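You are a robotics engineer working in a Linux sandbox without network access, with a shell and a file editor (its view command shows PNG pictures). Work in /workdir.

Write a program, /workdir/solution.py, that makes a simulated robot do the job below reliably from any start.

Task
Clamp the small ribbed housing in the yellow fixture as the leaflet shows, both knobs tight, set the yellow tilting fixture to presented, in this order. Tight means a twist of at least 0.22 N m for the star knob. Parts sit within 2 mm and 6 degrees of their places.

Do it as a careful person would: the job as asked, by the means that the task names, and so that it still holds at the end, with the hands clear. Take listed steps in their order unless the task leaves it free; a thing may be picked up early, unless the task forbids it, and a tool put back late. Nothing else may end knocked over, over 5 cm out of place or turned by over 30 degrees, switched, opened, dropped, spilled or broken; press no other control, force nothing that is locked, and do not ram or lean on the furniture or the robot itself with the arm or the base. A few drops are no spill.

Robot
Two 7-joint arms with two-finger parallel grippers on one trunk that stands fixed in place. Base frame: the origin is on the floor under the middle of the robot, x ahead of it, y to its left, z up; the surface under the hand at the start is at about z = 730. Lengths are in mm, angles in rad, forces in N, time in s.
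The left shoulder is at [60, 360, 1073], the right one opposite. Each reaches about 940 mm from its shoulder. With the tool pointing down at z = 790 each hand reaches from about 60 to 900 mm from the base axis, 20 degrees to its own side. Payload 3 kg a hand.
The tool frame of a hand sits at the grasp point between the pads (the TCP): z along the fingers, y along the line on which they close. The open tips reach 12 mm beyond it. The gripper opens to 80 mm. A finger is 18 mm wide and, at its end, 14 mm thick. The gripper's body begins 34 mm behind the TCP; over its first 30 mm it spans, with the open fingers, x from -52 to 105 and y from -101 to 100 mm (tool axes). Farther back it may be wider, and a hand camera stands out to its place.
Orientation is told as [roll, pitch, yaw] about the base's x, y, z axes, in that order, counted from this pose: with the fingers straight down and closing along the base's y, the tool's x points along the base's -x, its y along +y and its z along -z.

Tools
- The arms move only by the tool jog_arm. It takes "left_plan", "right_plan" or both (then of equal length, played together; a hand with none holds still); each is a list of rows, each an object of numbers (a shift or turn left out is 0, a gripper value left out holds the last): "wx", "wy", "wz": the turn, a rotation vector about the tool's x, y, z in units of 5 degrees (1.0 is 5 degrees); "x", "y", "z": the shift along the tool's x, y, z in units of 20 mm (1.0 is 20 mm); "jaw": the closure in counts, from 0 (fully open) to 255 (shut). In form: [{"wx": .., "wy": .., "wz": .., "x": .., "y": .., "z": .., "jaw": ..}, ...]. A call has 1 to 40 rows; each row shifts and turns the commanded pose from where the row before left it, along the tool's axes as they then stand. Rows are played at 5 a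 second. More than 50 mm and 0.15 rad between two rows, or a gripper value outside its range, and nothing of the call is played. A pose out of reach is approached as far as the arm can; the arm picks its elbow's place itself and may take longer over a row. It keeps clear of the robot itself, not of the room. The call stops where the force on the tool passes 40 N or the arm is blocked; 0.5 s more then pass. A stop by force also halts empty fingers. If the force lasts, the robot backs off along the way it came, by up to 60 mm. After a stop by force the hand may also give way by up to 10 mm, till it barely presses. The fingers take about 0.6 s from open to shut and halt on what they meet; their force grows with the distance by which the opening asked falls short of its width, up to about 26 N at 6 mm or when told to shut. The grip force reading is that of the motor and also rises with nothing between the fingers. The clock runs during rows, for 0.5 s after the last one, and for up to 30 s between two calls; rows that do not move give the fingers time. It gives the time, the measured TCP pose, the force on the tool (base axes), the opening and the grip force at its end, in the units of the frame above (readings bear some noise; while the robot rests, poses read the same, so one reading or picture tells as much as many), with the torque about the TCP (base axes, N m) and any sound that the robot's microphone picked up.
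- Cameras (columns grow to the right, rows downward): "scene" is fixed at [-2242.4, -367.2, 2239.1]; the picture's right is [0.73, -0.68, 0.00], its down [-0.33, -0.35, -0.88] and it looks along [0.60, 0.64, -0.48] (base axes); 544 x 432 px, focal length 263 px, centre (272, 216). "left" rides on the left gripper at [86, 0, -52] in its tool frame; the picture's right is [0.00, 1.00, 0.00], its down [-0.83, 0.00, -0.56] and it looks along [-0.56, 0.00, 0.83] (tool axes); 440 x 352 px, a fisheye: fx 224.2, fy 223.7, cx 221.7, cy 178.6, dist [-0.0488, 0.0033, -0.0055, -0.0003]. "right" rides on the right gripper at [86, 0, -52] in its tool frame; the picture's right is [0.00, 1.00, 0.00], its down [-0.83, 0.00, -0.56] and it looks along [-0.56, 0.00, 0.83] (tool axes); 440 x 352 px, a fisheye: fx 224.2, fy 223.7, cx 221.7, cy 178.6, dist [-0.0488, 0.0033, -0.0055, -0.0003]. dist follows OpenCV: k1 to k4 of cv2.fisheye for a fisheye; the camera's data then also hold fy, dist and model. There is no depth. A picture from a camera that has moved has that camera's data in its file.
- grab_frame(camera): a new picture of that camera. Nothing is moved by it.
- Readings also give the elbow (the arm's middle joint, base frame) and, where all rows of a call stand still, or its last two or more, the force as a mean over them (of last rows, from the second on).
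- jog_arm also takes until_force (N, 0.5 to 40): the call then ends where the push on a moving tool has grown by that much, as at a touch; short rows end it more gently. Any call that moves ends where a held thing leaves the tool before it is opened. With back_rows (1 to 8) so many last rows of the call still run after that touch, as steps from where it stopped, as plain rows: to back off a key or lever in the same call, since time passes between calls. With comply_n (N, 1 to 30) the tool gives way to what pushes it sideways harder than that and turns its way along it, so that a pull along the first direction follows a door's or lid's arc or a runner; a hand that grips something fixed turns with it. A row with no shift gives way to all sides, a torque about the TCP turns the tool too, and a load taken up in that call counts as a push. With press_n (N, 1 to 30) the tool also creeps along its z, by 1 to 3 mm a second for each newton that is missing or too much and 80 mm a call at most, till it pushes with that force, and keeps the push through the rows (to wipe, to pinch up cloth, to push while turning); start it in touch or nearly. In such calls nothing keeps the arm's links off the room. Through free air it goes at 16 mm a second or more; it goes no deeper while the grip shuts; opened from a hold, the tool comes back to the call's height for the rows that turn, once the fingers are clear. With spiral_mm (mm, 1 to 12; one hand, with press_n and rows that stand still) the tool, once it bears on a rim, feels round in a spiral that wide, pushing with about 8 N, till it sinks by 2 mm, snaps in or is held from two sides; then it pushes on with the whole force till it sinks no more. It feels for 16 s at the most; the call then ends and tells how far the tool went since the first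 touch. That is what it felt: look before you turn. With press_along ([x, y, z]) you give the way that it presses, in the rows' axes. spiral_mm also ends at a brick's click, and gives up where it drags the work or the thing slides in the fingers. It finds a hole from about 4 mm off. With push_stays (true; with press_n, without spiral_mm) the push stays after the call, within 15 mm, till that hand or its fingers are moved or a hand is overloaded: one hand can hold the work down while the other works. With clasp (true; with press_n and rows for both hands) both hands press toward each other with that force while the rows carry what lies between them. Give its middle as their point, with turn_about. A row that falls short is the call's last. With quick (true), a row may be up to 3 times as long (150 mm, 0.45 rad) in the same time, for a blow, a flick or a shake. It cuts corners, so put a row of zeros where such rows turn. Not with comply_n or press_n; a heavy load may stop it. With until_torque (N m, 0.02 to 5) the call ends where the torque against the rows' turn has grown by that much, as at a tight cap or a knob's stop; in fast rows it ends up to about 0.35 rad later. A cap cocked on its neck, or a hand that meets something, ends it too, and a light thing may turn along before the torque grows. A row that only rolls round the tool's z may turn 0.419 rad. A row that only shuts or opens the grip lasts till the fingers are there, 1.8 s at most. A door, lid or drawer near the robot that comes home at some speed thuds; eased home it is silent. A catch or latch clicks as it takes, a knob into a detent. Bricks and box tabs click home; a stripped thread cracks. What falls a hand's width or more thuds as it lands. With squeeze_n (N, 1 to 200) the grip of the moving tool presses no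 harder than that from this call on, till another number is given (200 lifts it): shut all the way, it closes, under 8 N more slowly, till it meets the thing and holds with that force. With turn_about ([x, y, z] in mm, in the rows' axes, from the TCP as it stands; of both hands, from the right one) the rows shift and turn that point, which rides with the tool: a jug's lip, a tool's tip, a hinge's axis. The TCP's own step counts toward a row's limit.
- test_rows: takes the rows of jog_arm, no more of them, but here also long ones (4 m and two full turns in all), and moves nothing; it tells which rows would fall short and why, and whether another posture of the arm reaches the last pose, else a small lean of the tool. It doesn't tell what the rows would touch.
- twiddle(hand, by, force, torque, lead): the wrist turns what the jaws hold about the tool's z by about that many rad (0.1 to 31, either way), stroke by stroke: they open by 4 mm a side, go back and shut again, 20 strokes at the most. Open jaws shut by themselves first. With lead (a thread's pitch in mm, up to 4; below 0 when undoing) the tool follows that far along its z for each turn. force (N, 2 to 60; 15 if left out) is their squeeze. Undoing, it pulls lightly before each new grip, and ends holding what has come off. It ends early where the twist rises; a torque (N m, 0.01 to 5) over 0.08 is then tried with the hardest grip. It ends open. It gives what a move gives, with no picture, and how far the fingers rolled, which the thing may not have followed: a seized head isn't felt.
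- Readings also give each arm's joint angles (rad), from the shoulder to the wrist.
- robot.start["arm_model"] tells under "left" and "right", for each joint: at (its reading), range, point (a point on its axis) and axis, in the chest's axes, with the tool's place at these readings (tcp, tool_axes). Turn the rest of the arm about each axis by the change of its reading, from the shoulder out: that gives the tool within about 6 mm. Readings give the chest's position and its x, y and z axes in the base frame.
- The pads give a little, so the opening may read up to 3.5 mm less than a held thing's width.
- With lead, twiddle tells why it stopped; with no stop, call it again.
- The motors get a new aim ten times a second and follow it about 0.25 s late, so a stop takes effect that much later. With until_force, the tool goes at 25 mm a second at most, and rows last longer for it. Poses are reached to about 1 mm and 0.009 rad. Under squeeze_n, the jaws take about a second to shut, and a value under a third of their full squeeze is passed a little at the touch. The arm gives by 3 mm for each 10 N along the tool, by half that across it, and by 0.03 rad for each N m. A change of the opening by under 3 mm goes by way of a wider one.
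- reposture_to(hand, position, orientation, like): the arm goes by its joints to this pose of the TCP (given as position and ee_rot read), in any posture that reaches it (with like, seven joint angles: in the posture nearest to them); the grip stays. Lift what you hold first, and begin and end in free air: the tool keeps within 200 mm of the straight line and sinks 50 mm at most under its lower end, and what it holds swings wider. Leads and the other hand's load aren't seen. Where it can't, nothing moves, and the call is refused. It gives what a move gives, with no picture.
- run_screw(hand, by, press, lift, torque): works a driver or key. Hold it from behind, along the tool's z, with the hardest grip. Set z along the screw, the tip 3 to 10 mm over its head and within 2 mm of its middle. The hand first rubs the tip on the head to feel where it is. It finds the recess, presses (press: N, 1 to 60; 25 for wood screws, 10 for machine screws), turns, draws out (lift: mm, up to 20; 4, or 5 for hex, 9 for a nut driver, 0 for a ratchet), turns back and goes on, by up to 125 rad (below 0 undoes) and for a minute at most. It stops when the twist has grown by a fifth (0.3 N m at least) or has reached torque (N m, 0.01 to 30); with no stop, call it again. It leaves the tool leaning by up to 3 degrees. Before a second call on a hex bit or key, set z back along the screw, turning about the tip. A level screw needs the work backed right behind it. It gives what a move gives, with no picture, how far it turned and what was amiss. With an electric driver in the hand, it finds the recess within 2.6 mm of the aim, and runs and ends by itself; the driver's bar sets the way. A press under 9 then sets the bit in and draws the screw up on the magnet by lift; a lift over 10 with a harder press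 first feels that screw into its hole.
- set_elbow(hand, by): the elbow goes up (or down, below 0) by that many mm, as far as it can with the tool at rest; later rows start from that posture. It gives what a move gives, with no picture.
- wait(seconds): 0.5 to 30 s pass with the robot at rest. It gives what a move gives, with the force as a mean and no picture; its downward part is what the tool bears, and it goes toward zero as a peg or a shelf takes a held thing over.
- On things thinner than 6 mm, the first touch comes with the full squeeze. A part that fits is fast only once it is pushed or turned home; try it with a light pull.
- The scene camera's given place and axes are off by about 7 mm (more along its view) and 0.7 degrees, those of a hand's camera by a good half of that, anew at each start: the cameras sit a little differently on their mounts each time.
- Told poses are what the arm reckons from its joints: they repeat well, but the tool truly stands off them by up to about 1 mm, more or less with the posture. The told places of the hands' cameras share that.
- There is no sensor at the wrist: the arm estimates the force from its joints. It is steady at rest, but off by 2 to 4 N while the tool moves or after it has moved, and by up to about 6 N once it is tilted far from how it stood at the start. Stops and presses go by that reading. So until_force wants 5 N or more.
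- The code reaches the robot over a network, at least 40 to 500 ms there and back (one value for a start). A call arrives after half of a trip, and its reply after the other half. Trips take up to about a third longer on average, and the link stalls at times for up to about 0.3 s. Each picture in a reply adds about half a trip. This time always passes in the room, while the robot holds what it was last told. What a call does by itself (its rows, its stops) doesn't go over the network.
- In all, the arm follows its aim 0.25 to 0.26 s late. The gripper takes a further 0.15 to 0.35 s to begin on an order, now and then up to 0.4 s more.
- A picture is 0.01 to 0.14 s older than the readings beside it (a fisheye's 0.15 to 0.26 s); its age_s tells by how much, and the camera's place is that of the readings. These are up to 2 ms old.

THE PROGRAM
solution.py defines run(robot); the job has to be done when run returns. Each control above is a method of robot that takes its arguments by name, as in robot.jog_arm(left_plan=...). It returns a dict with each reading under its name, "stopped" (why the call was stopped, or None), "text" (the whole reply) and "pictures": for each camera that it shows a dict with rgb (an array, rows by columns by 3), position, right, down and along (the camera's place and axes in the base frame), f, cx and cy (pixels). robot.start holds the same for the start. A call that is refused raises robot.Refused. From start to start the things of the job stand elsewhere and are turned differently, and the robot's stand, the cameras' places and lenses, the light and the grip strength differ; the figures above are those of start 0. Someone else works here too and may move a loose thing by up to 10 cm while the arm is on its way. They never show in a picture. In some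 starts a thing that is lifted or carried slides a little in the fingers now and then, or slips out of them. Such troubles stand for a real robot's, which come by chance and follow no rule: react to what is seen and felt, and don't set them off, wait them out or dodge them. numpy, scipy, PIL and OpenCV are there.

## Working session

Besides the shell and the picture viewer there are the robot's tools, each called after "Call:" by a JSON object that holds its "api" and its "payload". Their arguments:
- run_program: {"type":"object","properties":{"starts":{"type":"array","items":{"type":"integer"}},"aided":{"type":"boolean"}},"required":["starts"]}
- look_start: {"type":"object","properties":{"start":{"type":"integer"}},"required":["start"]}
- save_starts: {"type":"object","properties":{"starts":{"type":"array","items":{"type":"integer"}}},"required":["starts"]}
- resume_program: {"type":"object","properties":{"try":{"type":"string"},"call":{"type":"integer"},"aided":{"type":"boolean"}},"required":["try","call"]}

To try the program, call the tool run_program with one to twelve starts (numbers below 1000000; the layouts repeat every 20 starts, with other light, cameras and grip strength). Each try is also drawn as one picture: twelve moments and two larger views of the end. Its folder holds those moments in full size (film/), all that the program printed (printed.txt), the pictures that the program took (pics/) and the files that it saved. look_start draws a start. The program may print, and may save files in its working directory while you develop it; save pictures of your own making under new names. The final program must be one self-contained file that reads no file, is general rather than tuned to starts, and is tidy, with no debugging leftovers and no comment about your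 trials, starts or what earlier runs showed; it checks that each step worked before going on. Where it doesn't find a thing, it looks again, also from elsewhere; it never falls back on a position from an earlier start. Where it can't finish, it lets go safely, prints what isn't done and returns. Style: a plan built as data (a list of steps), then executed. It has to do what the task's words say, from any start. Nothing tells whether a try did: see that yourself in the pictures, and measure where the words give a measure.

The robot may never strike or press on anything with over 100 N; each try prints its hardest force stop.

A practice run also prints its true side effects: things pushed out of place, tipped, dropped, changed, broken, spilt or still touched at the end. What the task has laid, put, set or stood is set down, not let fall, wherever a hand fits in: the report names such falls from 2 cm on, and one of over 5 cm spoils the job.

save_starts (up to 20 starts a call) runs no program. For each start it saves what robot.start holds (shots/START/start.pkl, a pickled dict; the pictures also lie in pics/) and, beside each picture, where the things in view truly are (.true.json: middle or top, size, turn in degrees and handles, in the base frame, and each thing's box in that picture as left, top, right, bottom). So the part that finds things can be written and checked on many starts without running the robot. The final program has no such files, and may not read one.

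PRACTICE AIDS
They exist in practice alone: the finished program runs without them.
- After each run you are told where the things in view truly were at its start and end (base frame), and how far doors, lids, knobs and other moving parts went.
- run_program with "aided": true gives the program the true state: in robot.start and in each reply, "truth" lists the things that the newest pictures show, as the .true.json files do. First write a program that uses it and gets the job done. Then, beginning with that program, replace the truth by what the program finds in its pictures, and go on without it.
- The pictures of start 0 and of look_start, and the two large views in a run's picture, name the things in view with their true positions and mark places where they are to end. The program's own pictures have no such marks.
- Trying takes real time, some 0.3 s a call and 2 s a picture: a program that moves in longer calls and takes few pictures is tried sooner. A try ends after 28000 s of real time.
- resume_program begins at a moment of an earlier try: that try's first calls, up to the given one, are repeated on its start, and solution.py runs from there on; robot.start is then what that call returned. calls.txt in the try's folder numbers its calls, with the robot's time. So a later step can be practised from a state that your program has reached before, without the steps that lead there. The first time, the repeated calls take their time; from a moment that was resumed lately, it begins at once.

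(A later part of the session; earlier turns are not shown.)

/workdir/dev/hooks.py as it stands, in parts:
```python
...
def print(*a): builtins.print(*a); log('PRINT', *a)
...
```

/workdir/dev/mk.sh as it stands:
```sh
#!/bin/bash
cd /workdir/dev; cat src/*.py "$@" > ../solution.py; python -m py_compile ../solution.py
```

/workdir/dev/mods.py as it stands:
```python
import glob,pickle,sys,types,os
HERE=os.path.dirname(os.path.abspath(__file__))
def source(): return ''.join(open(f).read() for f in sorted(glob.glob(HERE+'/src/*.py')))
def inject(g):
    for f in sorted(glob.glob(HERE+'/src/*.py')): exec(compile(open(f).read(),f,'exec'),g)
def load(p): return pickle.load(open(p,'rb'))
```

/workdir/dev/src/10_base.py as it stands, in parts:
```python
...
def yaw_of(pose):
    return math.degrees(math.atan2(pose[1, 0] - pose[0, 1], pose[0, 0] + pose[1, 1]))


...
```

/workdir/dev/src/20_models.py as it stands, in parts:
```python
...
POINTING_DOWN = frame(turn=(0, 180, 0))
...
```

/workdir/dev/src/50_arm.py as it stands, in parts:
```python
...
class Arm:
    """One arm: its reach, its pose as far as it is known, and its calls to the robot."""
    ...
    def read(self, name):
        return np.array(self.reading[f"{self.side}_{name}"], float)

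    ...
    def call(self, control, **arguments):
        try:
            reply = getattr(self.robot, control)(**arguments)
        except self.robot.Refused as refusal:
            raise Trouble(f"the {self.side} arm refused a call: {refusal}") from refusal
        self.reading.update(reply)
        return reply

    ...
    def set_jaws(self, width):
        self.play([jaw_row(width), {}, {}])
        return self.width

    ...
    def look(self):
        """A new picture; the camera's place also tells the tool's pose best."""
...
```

```bash
cd /workdir; cat dev/src/30_view.py dev/src/40_find.py
```

```text
# ---------------------------------------------------------------- pictures

class View:
    """One picture of a hand's fisheye camera."""

    def __init__(self, picture, arm, width):
        self.arm, self.width = arm, width
        self.focal = np.array([picture["f"], picture["fy"]], float)
        self.centre = np.array([picture["cx"], picture["cy"]], float) - 0.5
        self.distortion = np.r_[np.asarray(picture["dist"], float)[::-1], 1.0]
        axes = np.array([picture["right"], picture["down"], picture["along"]], float).T
        self.told = frame(picture["position"], Rotation.from_matrix(axes).as_rotvec(degrees=True))
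        self.tool = self.told @ inverse(CAMERA)
        self.hand = placed(palm() + fingers(width), self.tool)
        rgb = cv2.GaussianBlur(np.asarray(picture["rgb"], np.float32), (0, 0), 0.7)
        self.size = np.array(rgb.shape[1::-1])
        table_grey = np.median(rgb[40:200:4, 90:350:4].reshape(-1, 3), axis=0)
        self.rgb = rgb / max(table_grey.mean(), 20.0)

    @property
    def camera(self):
        return self.told @ self.arm.mount

    def pixels(self, local):
        """Where points given in the camera's axes appear."""
        off_axis = np.hypot(local[..., 0], local[..., 1]) + 1e-9
        angle = np.minimum(np.arctan2(off_axis, local[..., 2]), 1.3)
        bent = angle * np.polyval(self.distortion, angle ** 2)
        return local[..., :2] * (bent / off_axis)[..., None] * self.focal + self.centre

    def project(self, points):
        return self.pixels(apply(inverse(self.camera), points))

    def shows(self, points, blockers=(), border=4):
        """Which points are in the picture and hidden by neither the hand nor a blocker."""
        pixels = self.project(points)
        seen = np.all((pixels > border) & (pixels < self.size - 1 - border), axis=-1)
        seen &= np.linalg.norm(pixels - self.centre, axis=-1) < IMAGE_CIRCLE - border
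        eye = self.camera[:3, 3]
        for box in itertools.chain(self.hand, blockers):
            seen[seen] = ~box.hides(eye, points[seen])
        return seen

    def colours(self, pixels):
        pixels = pixels.astype(np.float32)
        return cv2.remap(self.rgb, pixels[..., 0], pixels[..., 1], cv2.INTER_LINEAR,
                         borderMode=cv2.BORDER_REPLICATE)

    def facing(self, edges, pose, blockers=()):
        """Those edges of a model at a pose that this picture can show."""
        toward = unit(apply(inverse(pose), self.camera[:3, 3]) - edges.points)
        cap, wall = (np.sum(normal * toward, axis=1) > 0 for normal in (edges.cap, edges.wall))
        edges = edges[np.where(edges.tint.any(axis=1), cap ^ wall, cap | wall)]
        return edges[self.shows(apply(pose, edges.points), blockers)]

    def trace(self, edges, to_camera):
        """The edges' pixels and their unit normals in the picture, which point inward."""
        here = self.pixels(apply(to_camera, edges.points))
        along = unit(self.pixels(apply(to_camera, edges.points + 0.3 * edges.along)) - here)
        return here, along[:, ::-1] * [1, -1]

    def contrast(self, edges, here, inward, offsets):
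        """How sharply the colour changes across each edge, at these offsets from it."""
        line = here[:, None] + offsets[:, None] * inward[:, None]
        across, along = 0.75 * inward[:, None], inward[:, None, ::-1] * [1, -1]
        ahead, behind = (sum(self.colours(line + sign * across + k * along) for k in (-1, 0, 1)) / 3
                         for sign in (1, -1))
        change = (ahead - behind) / np.sqrt((ahead + behind).mean(-1, keepdims=True) / 2 + 0.05)
        tinted = np.maximum(np.sum(change * edges.tint[:, None], axis=-1), 0)
        plain = np.sqrt(np.mean(change ** 2, axis=-1))
        return np.where(edges.tint.any(axis=1)[:, None], tinted, plain)

    def find(self, edges, to_camera, reach):
        """For each edge the nearby pixel that matches best, its normal, and a weight."""
        here, inward = self.trace(edges, to_camera)
        offsets = np.arange(-reach - 0.5, reach + 0.6, 0.5)
        strength = self.contrast(edges, here, inward, offsets)
        before, at, after = strength[:, :-2], strength[:, 1:-1], strength[:, 2:]
        merit = np.where((at > before) & (at >= after), at / (at + 4 * FAINT), 0)
        merit = merit * np.exp(-(offsets[1:-1] / reach) ** 2)
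        best = np.arange(len(edges)), merit.argmax(axis=1)
        bend = np.maximum(2 * at[best] - before[best] - after[best], 1e-9)
        offset = offsets[1:-1][best[1]] + np.clip((after - before)[best] / bend / 4, -0.3, 0.3)
        weight = (merit[best] > 0) * at[best] ** 2 / (at[best] ** 2 + FAINT ** 2)
        return here + offset[:, None] * inward, inward, weight


Fit = namedtuple("Fit", "values support count")


def fit_edges(sights, to_camera, spread, reaches=(6, 4, 3, 2, 2), start=None):
    """Adjust parameters till a model's edges lie on those in the pictures.

    `sights` pairs views with the edges that they show; `to_camera(values, view)` gives the
    model's pose in a view's camera; `spread` tells how far each value may be from zero.
    The result's support is the share of the edges that were found where they belong.
    """
    spread = np.asarray(spread, float)
    values = np.zeros(len(spread)) if start is None else np.array(start, float)
    sights = [(view, edges) for view, edges in sights if len(edges)]
    if not sights:
        return Fit(values, 0.0, 0)
    for reach in reaches:
        found = [view.find(edges, to_camera(values, view), reach) for view, edges in sights]
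        target, inward, weight = (np.concatenate(column) for column in zip(*found))

        def misses(trial):
            pixels = [view.pixels(apply(to_camera(trial, view), edges.points))
                      for view, edges in sights]
            return np.sum((np.concatenate(pixels) - target) * inward, axis=1)

        miss = misses(values)
        slope = np.stack([(misses(values + step) - miss) / 0.02
                          for step in 0.02 * np.eye(len(values))], axis=1)
        change = np.zeros(len(values))
        for _ in range(6):
            trust = weight / (1 + ((miss + slope @ change) / (0.25 * reach)) ** 2) ** 2
            change = -np.linalg.solve(slope.T * trust @ slope + np.diag(spread ** -2.0),
                                      slope.T * trust @ miss + values / spread ** 2)
        values = values + change
    support = np.mean(weight * np.exp(-(misses(values) / 0.8) ** 2))
    return Fit(values, support, len(weight))


# ---------------------------------------------------------------- finding things

class Chart:
    """A level grid on which several pictures are redrawn as if seen from straight above."""

    def __init__(self, x, y, cell):
        self.cell = cell
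        self.xs, self.ys = np.arange(*x, cell), np.arange(*y, cell)

    def points(self, z):
        return np.stack(np.broadcast_arrays(self.xs[:, None], self.ys, z), axis=-1)

    def blend(self, views, z, feature, blockers=()):
        """The mean of a feature of the pictures at a height; nearer views count more."""
        points, total, weights = self.points(z), 0.0, 0.0
        for view in views:
            seen = cv2.erode(view.shows(points, blockers).astype(np.uint8), np.ones((3, 3)))
            ray = view.camera[:3, 3] - points
            weight = seen * (ray[..., 2] / np.sum(ray ** 2, axis=-1)) ** 4
            total = total + weight[..., None] * feature(view.colours(view.project(points)))
            weights = weights + weight
        return (total / np.maximum(weights, 1e-30)[..., None]).astype(np.float32), weights > 0

    def peaks(self, field, stencil, yaws, count, spacing):
        """The best places (score, x, y, yaw) of a stencil, given by yaw as points and weights."""
        scores = []
        for yaw in yaws:
            points, weights = stencil(yaw)
            cells = np.round(points[:, :2] / self.cell).astype(int)
            reach = np.abs(cells).max(axis=0)
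            kernel = np.zeros((*(2 * reach + 1), field.shape[2]), np.float32)
            np.add.at(kernel, tuple((cells + reach).T), weights)
            scores.append(sum(cv2.filter2D(field[..., c], -1, kernel[..., c],
                                           borderType=cv2.BORDER_CONSTANT)
                              for c in range(field.shape[2])))
        best, which = np.max(scores, axis=0), np.argmax(scores, axis=0)
        found = []
        for _ in range(count):
            i, j = np.unravel_index(best.argmax(), best.shape)
            found.append((best[i, j], self.xs[i], self.ys[j], yaws[which[i, j]]))
            best[np.hypot(self.xs[:, None] - self.xs[i], self.ys - self.ys[j]) < spacing] = -np.inf
        return found


def patches(*areas):
    """A stencil from rectangles (x, y, weight); each adds its mean times its weight."""
    grids = [Chart(x, y, 1.5).points(0).reshape(-1, 3) for x, y, _ in areas]
    weights = np.concatenate([np.full(len(grid), area[2] / len(grid))
                              for grid, area in zip(grids, areas)])
    return lambda yaw: (apply(flat(0, 0, 0, yaw), np.vstack(grids)), weights[:, None])


def yellowness(colours):
    share = (colours @ YELLOW) / (colours.mean(axis=-1) + 0.1)
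    return np.clip((share[..., None] - 0.2) / 0.25, 0, 1)


def brightness(colours):
    return np.log(colours[..., :1] + 0.05)


def spot_fixture(views):
    """The fixture's rough pose, from its yellow plate, or None."""
    chart = Chart((200, 1000), (-700, 700), 4.0)
    field, _ = chart.blend(views, TABLE + PLATE_TOP, yellowness)
    plate = patches(((-52, 52), (-120, 120), 1), ((-76, -56), (-120, 120), -0.5),
                    ((56, 76), (-120, 120), -0.25), ((-50, -25), (124, 144), -0.125),
                    ((-50, -25), (-144, -124), -0.125))
    score, x, y, yaw = chart.peaks(field, plate, np.arange(-45, 46, 3), 1, 0)[0]
    return flat(x, y, TABLE, yaw) if score > 0.4 else None


def fit_cameras(views, fixture):
    """How one arm's camera sits on its mount, and where the fixture is, from views of it."""
    mount, pose = np.eye(4), fixture
    for _ in range(2):
        blockers = placed(FIXTURE_BLOCKERS, pose)
        sights = [(view, view.facing(FIXTURE_EDGES, pose, blockers)) for view in views]
        start = np.r_[mount[:3, 3], turn_of(mount), np.zeros(4)]
        level = flat(*pose[:2, 3], TABLE, yaw_of(pose))
        fit = fit_edges(sights, lambda v, view: inverse(view.told @ nudge(v)) @ level @ flat(*v[6:]),
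                        (4, 4, 4, 0.5, 0.5, 0.5, 10, 10, 0.5, 3), (12, 9, 6, 4, 3, 2, 2), start)
        mount, pose = nudge(fit.values), level @ flat(*fit.values[6:])
    return mount, pose, fit.support


def fit_on_table(views, edges, pose, blockers, spread, reaches, within=np.eye(4)):
    """Shift and turn a thing on the table till it fits the pictures. Returns pose and fit."""
    def moved(values):
        return flat(*(pose[:3, 3] + [*values[:2], 0]), values[2]) @ frame(turn=turn_of(pose))

    sights = [(view, view.facing(edges, pose @ within, blockers)) for view in views]
    fit = fit_edges(sights, lambda values, view: inverse(view.camera) @ moved(values) @ within,
                    spread, reaches)
    return moved(fit.values), fit


def spot_leaflets(views, fixture):
    """The poses of the leaflets, from the feet of their bright faces."""
    chart = Chart((450, 1120), (-1000, 700), 4.0)
    blockers = fixture_boxes(fixture)
    field, seen = chart.blend(views, TABLE, brightness, blockers)
    table = np.median(field[seen & (np.linalg.norm(chart.points(TABLE) - fixture[:3, 3], axis=-1) < 280)])
    field = np.clip((field - table - 0.15) / 0.12, -1, 1) * seen[..., None]
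    width = LEAFLET_HALF_WIDTH
    foot = patches(((2, 24), (-width, width), 0.25), ((24, 120), (-width, width), 0.25),
                   ((-24, -2), (-width, width), -0.4),
                   ((2, 24), (width, width + 50), -0.05), ((2, 24), (-width - 50, -width), -0.05))
    found = []
    for score, x, y, yaw in chart.peaks(field, foot, np.arange(-30, 31, 2), 3, 1.8 * width):
        pose, fit = fit_on_table(views, LEAFLET_EDGES, flat(x, y, TABLE, yaw), blockers, (10, 20, 2),
                                 (12, 9, 6, 4, 3), LEAFLET_FACE)
        if score > 0.58:
            found.append(pose)
    return found


def edge_directions(colours):
    """For each cell, the direction of its edge as a doubled angle; shorter for a faint edge."""
    smooth = cv2.GaussianBlur(np.sqrt(np.maximum(colours, 0)), (0, 0), 0.6)
    dx, dy = np.gradient(smooth, axis=(0, 1))
    xx, yy, xy = (dx * dx).mean(-1), (dy * dy).mean(-1), (dx * dy).mean(-1)
    return np.stack([xx - yy, 2 * xy], axis=-1) / (xx + yy + 0.015 ** 2)[..., None]


def outline_stencil(edges):
    def stencil(yaw):
        turn = flat(0, 0, 0, yaw)
        along = apply(turn, edges.along)
        weights = np.c_[along[:, 1] ** 2 - along[:, 0] ** 2, -2 * along[:, 0] * along[:, 1]]
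        return apply(turn, edges.points), weights / len(edges)
    return stencil


def has_its_colour(views, kind, pose):
    """Whether the top of what lies at a pose has a kind's colour, as against the table round it."""
    top, table = (np.mean([np.median(view.colours(view.project(apply(pose, points))[None])[0], axis=0)
                           for view in views], axis=0)
                  for points in ([(*touch, kind.height) for touch in kind.touches],
                                 [(*point, 0) for point in circle(0, 0, 45)]))
    shade = (top / table).mean()
    yellow = (top / table) @ YELLOW / shade
    return all(low < value < high for value, (low, high) in zip((shade, yellow), kind.look[1:]))


def spot_parts(views, kind, chart, blockers):
    """The parts of a kind that lie on the table in these pictures, the clearest first."""
    field, _ = chart.blend(views, TABLE + kind.height, edge_directions, blockers)
    stencil = outline_stencil(kind.edges[kind.edges.points[:, 2] == kind.height])
    found = []
    for score, x, y, yaw in chart.peaks(field, stencil, np.arange(0, kind.period, 6), 5, 30):
        pose = flat(x, y, TABLE, yaw)
        showing = [view for view in views if view.shows(raised(pose, kind.height)[None, :3, 3], blockers)[0]]
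        nearest = sorted(showing, key=lambda view: apart(view.camera, pose)[0])[:3]
        if score > kind.look.score and nearest and has_its_colour(nearest, kind, pose):
            close = apart(nearest[0].camera, pose)[0] < 240
            pose, _ = fit_on_table(nearest, kind.edges, pose, blockers + placed(kind.walls, pose),
                                   (2, 2, 4), (6, 4, 3, 2, 2) if close else (3, 2, 2))
            found.append(Thing(kind, pose))
    return found


def fit_near(view, edges, pose, blockers, spread, reaches=(6, 4, 3, 2, 2)):
    """Move a model a little, in its own axes, till it fits a picture. Returns pose and fit."""
    camera = inverse(view.camera)
    fit = fit_edges([(view, view.facing(edges, pose, blockers))],
                    lambda values, _: camera @ pose @ nudge(values), spread, reaches)
    return pose @ nudge(fit.values), fit


def agreement(view, edges, poses):
    """How well a model's edges run along those of a picture, for many poses in the camera's axes."""
    field = cv2.GaussianBlur(edge_directions(view.rgb), (0, 0), 2.0)
    here, ahead = (view.pixels(points @ poses[:, :3, :3].transpose(0, 2, 1) + poses[:, None, :3, 3])
                   for points in (edges.points, edges.points + 0.3 * edges.along))
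    right, down = np.moveaxis(unit(ahead - here), -1, 0)
    seen = cv2.remap(field, here.astype(np.float32), None, cv2.INTER_LINEAR)
    return np.mean(seen[..., 0] * (right ** 2 - down ** 2) - seen[..., 1] * 2 * right * down, axis=1)


SLIDES = np.array([(x, y, z, 0, pitch, 0) for x in np.arange(-12, 12.1, 1.5) for y in (-1, 0, 1)
                   for z in np.arange(-6, 15.1, 1.5) for pitch in range(-9, 10, 3)])
SLIDE_POSES = np.array([nudge(slide) for slide in SLIDES])


def fit_in_hand(view, kind, held):
    """A held part's pose in the tool's frame, and its fit; it may have slid since it was `held`."""
    camera = inverse(CAMERA @ view.arm.mount)
    spread = (6, 1.5, 6, 1.5, 6, 2 if kind.period > 90 else 15)

    def shown(values):
        pose = view.tool @ nudge(values) @ held
        return view.facing(kind.edges, pose, placed(kind.walls, pose))

    def fitted(values, reaches):
        return fit_edges([(view, shown(values))], lambda v, _: camera @ nudge(v) @ held,
                         spread, reaches, values)

    scores = agreement(view, shown(np.zeros(6)), camera @ SLIDE_POSES @ held)
    fits = []
    for _ in range(4):
        slide = SLIDES[scores.argmax()]
        fits.append(fitted(slide, (6, 4, 3, 3, 2)))
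        scores[np.linalg.norm((SLIDES - slide) * [1, 1, 1, 0, 0.5, 0], axis=1) < 3.5] = -1
    fit = fitted(max(fits, key=lambda fit: fit.support).values, (3, 2, 2))
    return nudge(fit.values) @ held, fit
```

```bash
cd /workdir; cat dev/src/60_grasp.py dev/src/70_bench.py; cat dev/dv.py | head -80
```

```text
# ---------------------------------------------------------------- choosing grasps

# `held` is the part's pose in the tool's frame; `opening` is the jaws' width on the way in.
Grasp = namedtuple("Grasp", "cost arm thing grip held opening")
# A carry ends on the part's seat or, if not `seated`, on the table. If it has a `trail` of tool
# poses, the part is not lifted but drawn along by a fingertip.
Carry = namedtuple("Carry", "cost grasp destination seated trail", defaults=[()])
PAD_MIDDLE = frame((0, 0, 5))
TILTS = (0, 5, -5, 10, -10, 15, -15, 20, -20, 25, -25, 30, -30, 37, -37, 45, -45)
LEAST_GAP, EASY_GAP, HOVER = 2.5, 9.0, 60.0
DETOUR_COST, DRAG_COST = 6.0, 14.0
DRAG_STEP = 8.0


def approach_gaps(arm, poses, opening, boxes, own=()):
    """How much room the hand has on the upright way down to each pose; less if out of reach.

    Only the fingers may come near the table and the boxes in `own`.
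    """
    beyond = np.maximum(arm.stretch(poses) - WRIST_REACH, 0)
    possible = arm.reaches(poses) & arm.reaches(raised(poses, HOVER)) & ~arm.shuns(poses)
    gaps = np.where(possible, EASY_GAP, -15 - beyond)
    checks = [(0, BODY_BALLS, [table_up_to(3), *own])]
    checks += [(height, hand_balls(opening), boxes) for height in np.linspace(0, HOVER, 4)]
    for height, balls, things in checks:
        possible = gaps >= LEAST_GAP
        gaps[possible] = np.minimum(gaps[possible],
                                    arm.clearances(raised(poses[possible], height), balls, things))
    return gaps


def approach_costs(arm, poses, opening, boxes, own=()):
    """Zero for a pose that is easy to come to, infinite for one that is not possible."""
    gaps = approach_gaps(arm, poses, opening, boxes, own)
    strain = np.maximum(arm.stretch(poses) - WRIST_REACH + 24, 0) / 15
    crossing = np.maximum(-poses[:, 1, 3] / arm.shoulder[1], 0)
    return np.where(gaps >= LEAST_GAP, 0.15 * (EASY_GAP - gaps) ** 2 + strain + crossing, np.inf)


@functools.cache
def hold(grip_height, grip, tilt):
    """A part's pose in the tool's frame; the tool is tilted about the line on which it closes."""
    slant = math.radians(abs(tilt))
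    height = max(grip_height, 2 + 7 * math.cos(slant) + 9 * math.sin(slant))
    return PAD_MIDDLE @ inverse(tool_at(grip.x, 0, height, grip.yaw, tilt))


def grasps(arms, thing, boxes, square=True):
    """The ways to take a thing from the table, the easiest first."""
    found, grips = [], [grip for grip in thing.kind.grips if grip.square == square]
    for arm, width in itertools.product(arms, sorted({grip.width for grip in grips})):
        choices = [(grip, tilt) for grip in grips if grip.width == width for tilt in TILTS]
        holds = [hold(thing.kind.grip_height, *choice) for choice in choices]
        openings = [min(width + spare, FULLY_OPEN) for spare in (24, 13)]
        costs = np.array([approach_costs(arm, thing.pose @ inverse(holds), opening, boxes, boxes_of([thing]))
                          for opening in openings]) + [[0], [0.7]]
        found += [Grasp(cost.min() + abs(tilt) / 10, arm, thing, grip, held, openings[cost.argmin()])
                  for cost, held, (grip, tilt) in zip(costs.T, holds, choices) if cost.min() < np.inf]
    return sorted(found, key=lambda grasp: grasp.cost)


def release_width(width):
    return min(width + 16, FULLY_OPEN)


def carries(options, destinations, boxes, seated, count):
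    """The easiest few ways to bring a thing to one of the destinations with one of the grasps."""
    found = []
    for grasp in options:
        if len(found) >= count and grasp.cost >= found[count - 1].cost:
            break
        poses = np.asarray(destinations) @ inverse(grasp.held)
        costs = (approach_costs(grasp.arm, poses, release_width(grasp.grip.width), boxes)
                 + np.abs(grasp.arm.wrist(poses)[1]) / 400)
        if costs.min() < np.inf:
            found.append(Carry(grasp.cost + costs.min(), grasp, destinations[costs.argmin()], seated))
            found.sort(key=lambda carry: carry.cost)
    return found[:count]


def free_spots(arms, fixture, boxes):
    """Roomy places on the table before and beside the fixture, the nearest to both arms first."""
    spots = apply(fixture, Chart((-280, 41), (-320, 321), 40.0).points(0).reshape(-1, 3))
    room = np.min([box.distance(spots + 10 * UP) for box in boxes], axis=0)
    spots = spots[(room > 85) & (spots[:, 0] > 370)]
    return sorted(spots, key=lambda spot: max(np.linalg.norm(spot - arm.shoulder) for arm in arms))


def detours(arms, options, seats, fixture, boxes):
    """Ways to bring a thing to a place on the table from which it can go to its seat."""
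    kind = options[0].thing.kind
    for spot in free_spots(arms, fixture, boxes)[:4]:
        stops = [flat(*spot, yaw) for yaw in range(0, kind.period, kind.period // 6)]
        stops = [stop @ flat(0, 0, 0, yaw) for stop in stops
                 if any(carry.cost < DETOUR_COST for carry in carries(
                     grasps(arms, Thing(kind, stop), boxes), seats, boxes, True, 1))
                 for yaw in range(0, 360, kind.period)]
        found = carries(options, stops, boxes, False, 3) if stops else []
        if found:
            return [carry._replace(cost=carry.cost + DETOUR_COST) for carry in found]
    return []


FINGERTIP = Grip(0, 0, 0, False)


def fingertip_on(point, slants):
    """Poses of the tool, slanted by (yaw, pitch, roll), with the shut fingers' lowest corner on a point."""
    poses = np.tile(POINTING_DOWN, (len(slants), 1, 1))
    poses[:, :3, :3] = Rotation.from_euler("ZYX", slants, degrees=True).as_matrix() @ POINTING_DOWN[:3, :3]
    corners = list(itertools.product((9, -9), (14, -14), [12])) @ poses[:, :3, :3].transpose(0, 2, 1)
    poses[:, :3, 3] = point - corners[np.arange(len(poses)), corners[..., 2].argmin(axis=1)]
    return poses


def roomiest(arm, point, slants, boxes, own):
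    """The indices of the slants that leave the hand most room over a point, and their gaps."""
    gaps = approach_gaps(arm, fingertip_on(point, slants), 0, boxes, own)
    gaps[np.abs(slants[:, 1:]).min(axis=1) < 6] = -np.inf
    best = np.argsort(-gaps, kind="stable")[:20]
    return best, gaps[best]


def scattered(slants, by):
    """Ten of each slant: itself and nine that differ a little."""
    noise = np.random.default_rng(0).normal(0, by, (len(slants), 10, 3))
    return (slants[:, None] + noise * (np.arange(10) > 0)[:, None]).reshape(-1, 3)


def ways_to_touch(arm, point, boxes, own):
    """Slants with which a fingertip can rest on a point, found by narrowing a random search."""
    slants = np.random.default_rng(0).uniform((-180, -45, -32), (180, 45, 32), (1500, 3))
    for scatter in (8, 6, 4, 3, 2):
        slants = scattered(slants[roomiest(arm, point, slants, boxes, own)[0]], scatter)
    best, gaps = roomiest(arm, point, slants, boxes, own)
    return slants[best[gaps >= LEAST_GAP]], gaps[0]


def trail_of(arm, point, slants, heading, thing, boxes):
    """The longest run of poses in which the fingertip draws a thing along; the hand may pivot."""
    body = np.vstack([box.balls(5) for box in boxes_of([thing])])
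    trails, shifts = slants[:, None], np.outer(np.arange(0, 240, DRAG_STEP), heading)
    for shift in shifts[1:]:
        slants = scattered(trails[:, -1], 1.5)
        own = placed(boxes_of([thing]), frame(shift))
        best, gaps = roomiest(arm, point + shift, slants, boxes, own)
        best = best[gaps >= LEAST_GAP]
        room = min((box.distance(body[:, :3] + shift) - body[:, 3]).min() for box in boxes)
        if not len(best) or room < 4:
            break
        trails = np.concatenate([trails[best // 10], slants[best, None]], axis=1)
    return fingertip_on(point + shifts[:trails.shape[1]], trails[0])


def drags(arms, thing, fixture, boxes):
    """Ways to draw a thing along the table with one fingertip, to where it can be gripped."""
    kind, starts, trails = thing.kind, [], []
    for touch, arm in itertools.product(kind.touches, arms):
        point = apply(thing.pose, (*touch, kind.height))
        slants, gap = ways_to_touch(arm, point, boxes, boxes_of([thing]))
        starts += [(gap, arm, point, slants)] if len(slants) else []
    starts.sort(key=lambda start: -start[0])
    for turn in range(0, 360, 30):
        heading = (fixture @ flat(0, 0, 0, turn))[:3, 0]
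        # A knob topples unless it is touched behind its middle.
        usable = [start for start in starts
                  if kind is not KNOB or (start[2] - thing.pose[:3, 3]) @ heading < -9]
        ways = [(trail_of(arm, point, slants, heading, thing, boxes), arm, heading)
                for _, arm, point, slants in usable[:2]]
        trails += sorted(ways, key=lambda way: len(way[0]))[-1:]
    found = []
    for steps, (trail, arm, heading) in itertools.product((3, 5, 8, 12, 16, 20, 25), trails):
        if steps < len(trail) and not any(carry.cost < DRAG_COST + 3 for carry in found):
            there = Thing(kind, shifted(thing.pose, steps * DRAG_STEP * heading))
            grasp = Grasp(0, arm, thing, FINGERTIP, inverse(trail[0]) @ thing.pose, 0)
            found += [Carry(DRAG_COST + then.cost, grasp, there.pose, False, trail[:steps + 1])
                      for square in (True, False) for then in grasps(arms, there, boxes, square)[:1]]
    return found


def easiest_carry(arms, bench, seat):
    """The easiest way to bring a part to a seat or, failing that, to a better place. Or None."""
    seats = [bench.fixture @ flat(*seat.place, turn) for turn in seat.turns]

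    def straight(thing, boxes):
        return carries(grasps(arms, thing, boxes), seats, boxes, True, 1)

    def by_detour(thing, boxes):
        rough = [grasp._replace(cost=grasp.cost + 1) for grasp in grasps(arms, thing, boxes, False)]
        options = sorted(grasps(arms, thing, boxes) + rough, key=lambda grasp: grasp.cost)
        return detours(arms, options, seats, bench.fixture, boxes) if options else []

    def by_drag(thing, boxes):
        return drags(arms, thing, bench.fixture, boxes)

    found = []
    for ways, worth in ((straight, 0), (by_detour, DETOUR_COST), (by_drag, DRAG_COST + 3)):
        for thing in bench.loose:
            if thing.kind is seat.kind and not any(carry.cost < worth for carry in found):
                found += ways(thing, bench.boxes(without=thing))
    return min(found, key=lambda carry: carry.cost, default=None)


# ---------------------------------------------------------------- what stands where

def distance_between(a, b):
    return np.linalg.norm(a[:2, 3] - b[:2, 3])


class Bench:
    """What is known of the table: the fixture, the leaflets, and the parts, loose or seated."""

    def __init__(self):
        self.fixture = None
        self.leaflets, self.loose, self.seated = [], [], {}

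    def standing(self):
        leaflets = [box for pose in self.leaflets for box in placed(LEAFLET, pose)]
        return fixture_boxes(self.fixture) + leaflets + boxes_of(self.seated.values())

    def boxes(self, without=None):
        return self.standing() + boxes_of(thing for thing in self.loose if thing is not without)

    def forget(self, gone):
        self.loose = [thing for thing in self.loose if thing is not gone]

    def due(self, kind):
        """How many parts of a kind should be lying on the table."""
        stock = next(count for other, count in STOCK if other is kind)
        return stock - sum(thing.kind is kind for thing in self.seated.values())

    def lacks(self, kind):
        return sum(thing.kind is kind for thing in self.loose) < self.due(kind)

    def notice(self, views, around, reach):
        """Bring the loose parts up to date with what some pictures show round a place."""
        chart = Chart(*((middle - reach, middle + reach) for middle in around[:2, 3]), 2.0)
        loose = []
        for kind in (kind for kind, _ in STOCK if self.due(kind)):
            seen = spot_parts(views, kind, chart, self.standing())

            def remoteness(thing):
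                return min((distance_between(thing.pose, other.pose) for other in seen), default=np.inf)

            unseen = [thing for thing in self.loose if thing.kind is kind and remoteness(thing) > 20]
            loose += (seen + sorted(unseen, key=remoteness, reverse=True))[:self.due(kind)]
        self.loose = loose

    def lying_at(self, kind, pose):
        """The loose part that lies about at a pose, turned as near to it as its symmetry allows."""
        for thing in self.loose:
            turn = wrapped(yaw_of(thing.pose) - yaw_of(pose), kind.period)
            if thing.kind is kind and distance_between(thing.pose, pose) < 12 and abs(turn) < 15:
                return thing, flat(*thing.pose[:3, 3], yaw_of(pose) + turn)
        return None, None

    def fixture_in(self, view, hidden_by=()):
        """The fixture's pose as one picture shows it; this cancels the arm's own small errors."""
        blockers = placed(FIXTURE_BLOCKERS, self.fixture) + boxes_of([*self.seated.values(), *hidden_by])
        pose, fit = fit_near(view, FIXTURE_EDGES, self.fixture, blockers, (1, 1, 0.7, 0.15, 0.15, 0.2), (4, 3, 2, 2))
        return pose if fit.support > 0.4 else self.fixture


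from mods import *
inject(globals())
import time,json
np.set_printoptions(precision=2,suppress=True,linewidth=160)
def area(o): return 0.5*np.sum(o[:,0]*np.roll(o[:,1],-1)-o[:,1]*np.roll(o[:,0],-1))
def show(v,gain=110): return np.clip(v.rgb[...,::-1]*gain,0,255).astype(np.uint8)
def dots(im,uv,col=(0,0,255),r=6):
    for u in uv: cv2.circle(im,tuple(np.round(np.asarray(u)*8).astype(int)),r,col,-1,cv2.LINE_AA,3)
    return im
def draw(v,items,sc=2,gain=110):
    im=cv2.resize(show(v,gain),None,fx=sc,fy=sc,interpolation=cv2.INTER_CUBIC)
    for k,(e,T) in enumerate(items): dots(im,(v.project(apply(T,e.points))+.5)*sc-.5,[(0,0,255),(0,255,0),(255,128,0)][k%3])
    return im
def crop(v,T,e,size=300,gain=110,more=()):
    uv=v.project(apply(T,e.points)); c=(uv.min(0)+uv.max(0))/2; r=max(np.ptp(uv,axis=0).max()*0.65,20); sc=size/2/r
    M=np.array([[sc,0,size/2-sc*c[0]],[0,sc,size/2-sc*c[1]]])
    im=cv2.warpAffine(show(v,gain),M,(size,size),flags=cv2.INTER_CUBIC)
    for e2,T2 in more: dots(im,v.project(apply(T2,e2.points))@M[:,:2].T+M[:,2],(0,255,0),5)
    return dots(im,uv@M[:,:2].T+M[:,2],r=5)
def ortho(v,T,z,xr,yr,res):
    ch=Chart(xr,yr,res); im=v.colours(v.project(apply(T,ch.points(z))))
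    return im.transpose(1,0,2)
def label(im,s): cv2.putText(im,s,(3,13),0,0.42,(0,255,255),1); return im
def sheet(ims,cols,out='a.png'):
    ims=list(ims)
    while len(ims)%cols: ims.append(np.zeros_like(ims[0]))
    cv2.imwrite(out,np.vstack([np.hstack(ims[i:i+cols]) for i in range(0,len(ims),cols)]))
KINDS={'small ribbed housing':HOUSING,'clamp strap':STRAP,'star knob':KNOB}
def true_pose(t): return flat(t['centre'][0],t['centre'][1],t['foot_top_z'][0],t['yaw'])
def run_pics(d):
    return [load(f) for f in sorted(glob.glob(d+'/p[0-9]*.pkl'))]
def all_truth(pics):
    seen={}
    for p in pics:
        for t in p['truth'] or []: seen[(t['name'],tuple(t['centre']))]=t
    return list(seen.values())
def true_fixture(pics):
    t=[t for t in all_truth(pics) if 'pivot' in t][0]; return flat(*t['pivot'][:2],730)
def calibrated(d):
    pics=run_pics(d); arms={s:types.SimpleNamespace(mount=np.eye(4),side=s) for s in ('left','right')}
    views=[View(p,arms[p['side']],p['width']) for p in pics]
    for k,(v,p) in enumerate(zip(views,pics)): v.pic=p; v.name=k
    F=true_fixture(pics)
    for s,a in arms.items():
        a.mount,F,sup=fit_cameras([v for v in views if v.arm is a and v.pic['tag'] in ('survey','cal')][:5],F@flat(4,-3,0,1))
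    return pics,views,F
```

```bash
cd /workdir; grep -il twiddle dev/*.py runs/*/printed.txt; sed -n 311,400p runs/023_start17/calls.txt | grep jog | tr '\n' ';'
```

```text
311 565.9 s jog_arm;312 572.3 s jog_arm;319 581.4 s jog_arm;326 591.6 s jog_arm;327 593.3 s jog_arm;328 602.7 s jog_arm;335 612.1 s jog_arm;342 622.5 s jog_arm;343 624.3 s jog_arm;344 629.1 s jog_arm;351 638.5 s jog_arm;358 648.1 s jog_arm;359 650.0 s jog_arm;360 651.4 s jog_arm;367 660.5 s jog_arm;374 669.6 s jog_arm;375 671.4 s jog_arm;376 672.6 s jog_arm;383 681.9 s jog_arm;390 691.1 s jog_arm;391 692.9 s jog_arm;392 694.0 s jog_arm;399 703.2 s jog_arm;
```

```bash
cd /workdir/dev; cat > x1.py <<'EOF'
def run(robot):
    np.set_printoptions(precision=3, suppress=True, linewidth=200)
    arm = Arm(robot, "left")
    def tz(n=5):
        out=[]
        for _ in range(n):
            arm.call("wait", seconds=0.5); out.append(arm.read("torque")[2])
        return f"{np.mean(out):.3f}+-{np.std(out):.3f}"
    def yaw():
        v=arm.look(); return yaw_of(v.tool@POINTING_DOWN)
    y0=yaw(); print("start",y0,tz(), arm.width, arm.read("gripper_force"))
    r=arm.call("jog_arm", left_plan=[{}]*10); print(r["text"][:900])
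    cmd=0
    for k in range(24):
        step = 10 if k<3 else 3
        r=arm.call("jog_arm", left_plan=[{"wz":step/10},{"wz":step/10},{},{}]); cmd+=step
        t=tz()
        print(cmd, f"lag {cmd-(y0-yaw()):.2f}", t, arm.width, arm.read("contact_force"), arm.read("joint angles")[-1], r["stopped"], [l for l in r["text"].splitlines() if "sound" in l.lower()])
        if float(t.split("+-")[0])<-0.5 or float(t.split("+-")[0])>0.6: break
    arm.set_jaws(52)
    print("open", f"lag {cmd-(y0-yaw()):.2f}", tz(8))
EOF
./mk.sh x1.py
```

```text
(no output)
```

Call:
{"api": "resume_program", "payload": {"try": "023_start17", "call": 343}}

```text
start 17: the program ran to its end; ended at 846 s after 185 calls; force stops 0; side effects: none; picture: runs/024_start17/film.png
truly, at the start (base frame, mm): small ribbed housing middle [391.0, 287.0, 752.0], turned -63.0 degrees; clamp strap middle [610.0, 400.0, 735.0], turned 144.0 degrees; clamp strap middle [692.0, 235.0, 735.0], turned -81.0 degrees; star knob middle [579.0, -136.0, 740.0], turned 149.0 degrees; star knob middle [717.0, 12.0, 740.0], turned 114.0 degrees; yellow tilting fixture middle [581.0, 68.0, 795.0], turned to -0.0 degrees (shut 0.0, open 40.0); wide bore plug middle [623.0, -353.0, 738.0], turned -90.0 degrees; oil seal middle [538.0, -353.0, 736.0], turned -90.0 degrees
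truly, at the end (base frame, mm): small ribbed housing middle [578.0, 82.0, 812.0], turned -90.0 degrees; clamp strap middle [578.0, 162.0, 840.0], turned 89.0 degrees; clamp strap middle [578.0, 3.0, 839.0], turned 90.0 degrees; star knob middle [578.0, 162.0, 855.0], turned 57.0 degrees; star knob middle [578.0, 2.0, 854.0], turned 31.0 degrees; yellow tilting fixture middle [581.0, 68.0, 795.0], turned to -0.0 degrees (shut 0.0, open 40.0); leaflet middle [869.0, 91.0, 863.0], turned -86.0 degrees; wide bore plug middle [623.0, -353.0, 738.0], turned -90.0 degrees; oil seal middle [538.0, -353.0, 736.0], turned -90.0 degrees
truly, parts that move: yellow tilting fixture turns from 0 (shut) to 40 (open) degrees: -0 at the start, -0 to 0.1 on the way, -0 at the end
start -4.824444725493599 0.074+-0.010 32.5 43.5
t: 633.8
left_position: [577.8, 2.3, 867.2]
left_ee_rot: [0.003, -0.007, -0.084]
left_contact_force: [0.5, 1.7, -1.3]
left_mean force: [0.53, 1.79, -1.33]
left_torque: [-0.17, 0.14, 0.08]
left_gripper_width: 32.5
left_gripper_force: 43.8
left_joint angles: [0.25, 0.545, 0.377, 1.908, -0.295, 0.738, 0.712]
left_elbow: [274.8, 274.0, 1304.0]
right_position: [417.3, -441.1, 1099.6]
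right_ee_rot: [0.004, -0.002, -0.003]
right_contact_force: [1.1, -0.8, -0.7]
right_mean force: [1.06, -0.66, -1.08]
right_torque: [0.04, 0.01, 0.11]
right_gripper_width: 48.6
right_gripper_force: 0.0
right_joint angles: [-0.065, -0.597, -0.141, 2.564, -0.082, 1.169, -0.147]
right_elbow: [-49.8, -364.0, 1380.0]
left joints allow a turn about the tool's z of: [4.712, -2.094]
chest position: [-0.1, 0.1, 1073.0]
chest axes: [[1.0, 0.0, 0.0], [0.0, 1.0, 0.0], [0.0, 0.0, 1.0]]
head pan, tilt: [0.208, 0.85]
10 lag 0.16 0.114+-0.005 32.5 [-0.3  5.3 -0.3] 0.553 None []
20 lag -0.03 0.040+-0.009 32.5 [-1.2  5.5  0.4] 0.389 None []
30 lag 0.01 0.128+-0.012 32.5 [-2.2  6.   0.7] 0.229 None []
33 lag 0.05 0.066+-0.005 32.5 [-2.3  5.7  1.2] 0.182 None []
36 lag -0.07 0.120+-0.024 32.5 [-2.6  4.3  1.4] 0.129 None []
39 lag 0.18 0.160+-0.014 32.5 [-2.1  5.3  1.3] 0.086 None []
42 lag 0.17 0.180+-0.006 32.5 [-1.9  5.3  0.4] 0.038 None []
45 lag 0.15 0.260+-0.023 32.5 [-2.3  3.8  0.5] -0.01 None []
48 lag 0.20 0.250+-0.011 32.5 [-2.9  3.8 -0.1] -0.058 None []
51 lag 0.14 0.220+-0.021 32.5 [-3.1  3.6 -0.2] -0.105 None []
54 lag 0.26 0.158+-0.019 32.5 [-3.   4.8 -0.8] -0.15 None []
57 lag -0.01 0.214+-0.041 32.5 [-2.7  3.2  0.5] -0.192 None []
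60 lag 0.04 0.154+-0.055 32.2 [-1.9 -0.6  0.5] -0.239 None []
63 lag 0.26 0.080+-0.033 32.5 [ 1.6 -1.   0.2] -0.281 None []
66 lag 0.24 0.122+-0.033 32.5 [-0.8  3.6  0.9] -0.33 None []
69 lag 0.08 0.208+-0.056 32.5 [-1.1  4.6  2.3] -0.38 None []
72 lag 0.22 0.170+-0.092 32.5 [ 0.   3.3 -0.8] -0.426 None []
75 lag 0.19 0.208+-0.150 32.5 [-2.   4.1  0.8] -0.476 None []
78 lag 0.31 0.168+-0.162 32.5 [0.1 1.9 0.1] -0.52 None []
81 lag 0.13 0.166+-0.115 32.5 [ 2.2  0.9 -1. ] -0.571 None []
84 lag 0.31 0.274+-0.140 32.5 [-1.2  4.1  0.7] -0.616 None []
87 lag 0.29 0.264+-0.201 32.5 [0.  2.4 0.8] -0.663 None []
90 lag 0.36 0.298+-0.136 32.8 [-1.8  2.9  1.6] -0.71 None []
93 lag 0.35 0.264+-0.069 32.8 [-0.1 -0.5 -0.3] -0.756 None []
open lag -0.14 -0.058+-0.012
```

```bash
cd /workdir/dev; cat > x1.py <<'EOF'
def run(robot):
    np.set_printoptions(precision=2, suppress=True, linewidth=200)
    arm = Arm(robot, "left")
    def tz(n=6):
        out=[]
        for _ in range(n):
            arm.call("wait", seconds=0.5); out.append(arm.read("torque")[2])
        return np.array(out)
    def yaw():
        v=arm.look(); return yaw_of(v.tool@POINTING_DOWN)
    y0=yaw(); print("start",y0,tz(), arm.width, arm.read("gripper_force"))
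    cmd=0
    for k,step in enumerate([30,10,10,10,10,10,10,10,10,10]):
        r=arm.call("jog_arm", left_plan=[{"wz":step/25}]*5); cmd+=step
        t0=arm.read("torque")[2]
        t=tz()
        print(cmd, f"lag {cmd-(y0-yaw()):.2f}", t0, t, arm.width, arm.read("contact_force"), r["stopped"], [l for l in r["text"].splitlines() if "sound" in l.lower()])
    arm.set_jaws(52)
    print("open", f"lag {cmd-(y0-yaw()):.2f}", tz(4))
    arm.call("jog_arm", left_plan=[{"wz":-4}]*6)
    for tq in (0.25,0.35,0.5):
        r=arm.call("twiddle", hand="left", by=0.5, torque=tq, lead=1.25)
        print([l for l in r["text"].splitlines() if not l.startswith(("left_","right","chest","head"))], arm.read("ee_rot"))
EOF
./mk.sh x1.py
```

```text
(no output)
```

Call:
{"api": "resume_program", "payload": {"try": "023_start17", "call": 343}}

```text
start 17: the program ran to its end; ended at 762 s after 97 calls; force stops 0; side effects: none; picture: runs/025_start17/film.png
truly, at the start (base frame, mm): small ribbed housing middle [391.0, 287.0, 752.0], turned -63.0 degrees; clamp strap middle [610.0, 400.0, 735.0], turned 144.0 degrees; clamp strap middle [692.0, 235.0, 735.0], turned -81.0 degrees; star knob middle [579.0, -136.0, 740.0], turned 149.0 degrees; star knob middle [717.0, 12.0, 740.0], turned 114.0 degrees; yellow tilting fixture middle [581.0, 68.0, 795.0], turned to -0.0 degrees (shut 0.0, open 40.0); wide bore plug middle [623.0, -353.0, 738.0], turned -90.0 degrees; oil seal middle [538.0, -353.0, 736.0], turned -90.0 degrees
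truly, at the end (base frame, mm): small ribbed housing middle [578.0, 82.0, 812.0], turned -90.0 degrees; clamp strap middle [578.0, 162.0, 840.0], turned 89.0 degrees; clamp strap middle [578.0, 3.0, 839.0], turned 90.0 degrees; star knob middle [578.0, 162.0, 855.0], turned 57.0 degrees; star knob middle [578.0, 2.0, 854.0], turned 31.0 degrees; yellow tilting fixture middle [581.0, 68.0, 795.0], turned to -0.0 degrees (shut 0.0, open 40.0); leaflet middle [869.0, 91.0, 863.0], turned -86.0 degrees; wide bore plug middle [623.0, -353.0, 738.0], turned -90.0 degrees; oil seal middle [538.0, -353.0, 736.0], turned -90.0 degrees
truly, parts that move: yellow tilting fixture turns from 0 (shut) to 40 (open) degrees: -0 at the start, -0 to -0 on the way, -0 at the end
start -4.824444725493599 [0.07 0.06 0.07 0.09 0.08 0.07] 32.5 43.8
30 lag 0.09 0.21 [0.17 0.16 0.18 0.17 0.17 0.17] 32.5 [-0.8  4.4  0.7] None []
40 lag 0.26 0.08 [0.04 0.02 0.   0.01 0.02 0.02] 32.5 [-1.3  5.8  1.1] None []
50 lag -0.05 0.34 [0.22 0.19 0.2  0.18 0.15 0.08] 32.5 [-3.4  5.   1.4] None []
60 lag -0.03 0.46 [0.25 0.17 0.21 0.18 0.18 0.09] 32.2 [0.  0.5 1. ] None []
70 lag 0.05 0.38 [0.22 0.11 0.2  0.25 0.24 0.19] 32.5 [-0.6  2.2  2. ] None []
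80 lag 0.25 0.58 [0.24 0.4  0.29 0.34 0.12 0.11] 32.5 [-1.6  3.6  1.3] None []
90 lag 0.13 0.73 [0.71 0.55 0.51 0.4  0.07 0.28] 32.8 [0.4 2.9 1.5] None []
100 lag -0.03 0.52 [0.18 0.22 0.17 0.06 0.15 0.23] 33.0 [ 0.8 -1.1  0. ] None []
110 lag 0.04 0.46 [ 0.37 -0.02  0.21  0.27  0.03 -0.02] 32.5 [-0.1  3.   0.7] None []
120 lag 0.02 0.56 [ 0.25  0.24  0.12  0.15  0.15 -0.06] 32.5 [-2.3  2.5  1.8] None []
open lag 0.02 [0.08 0.07 0.07 0.06]
['t: 747.1', 'fingers rolled: 0.506', 'strokes: 1'] [ 0.    0.   -0.59]
['t: 755.2', 'fingers rolled: 0.506', 'strokes: 1'] [ 0.   -0.   -1.08]
['t: 761.8', 'fingers rolled: 0.506', 'strokes: 1'] [ 0.01  0.   -1.58]
```

```bash
cd /workdir; ls runs/025_start17 runs/025_start17/pics | head -50; python - <<'EOF'
import cv2,glob,numpy as np
fs=sorted(glob.glob('runs/025_start17/pics/*left.png'))[-12:]
ims=[cv2.resize(cv2.imread(f)[70:300,90:350],None,fx=1.4,fy=1.4,interpolation=cv2.INTER_CUBIC) for f in fs]
while len(ims)%4: ims.append(ims[0]*0)
cv2.imwrite('dev/a.png',np.vstack([np.hstack(ims[i:i+4]) for i in range(0,len(ims),4)]))
EOF
```

```text
runs/025_start17:
calls.txt
film
film.png
pics
printed.txt
solution.py

runs/025_start17/pics:
392_left.json
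392_left.png
406_left.json
406_left.png
414_left.json
414_left.png
423_left.json
423_left.png
431_left.json
431_left.png
439_left.json
439_left.png
448_left.json
448_left.png
456_left.json
456_left.png
464_left.json
464_left.png
472_left.json
472_left.png
481_left.json
481_left.png
483_left.json
483_left.png
```

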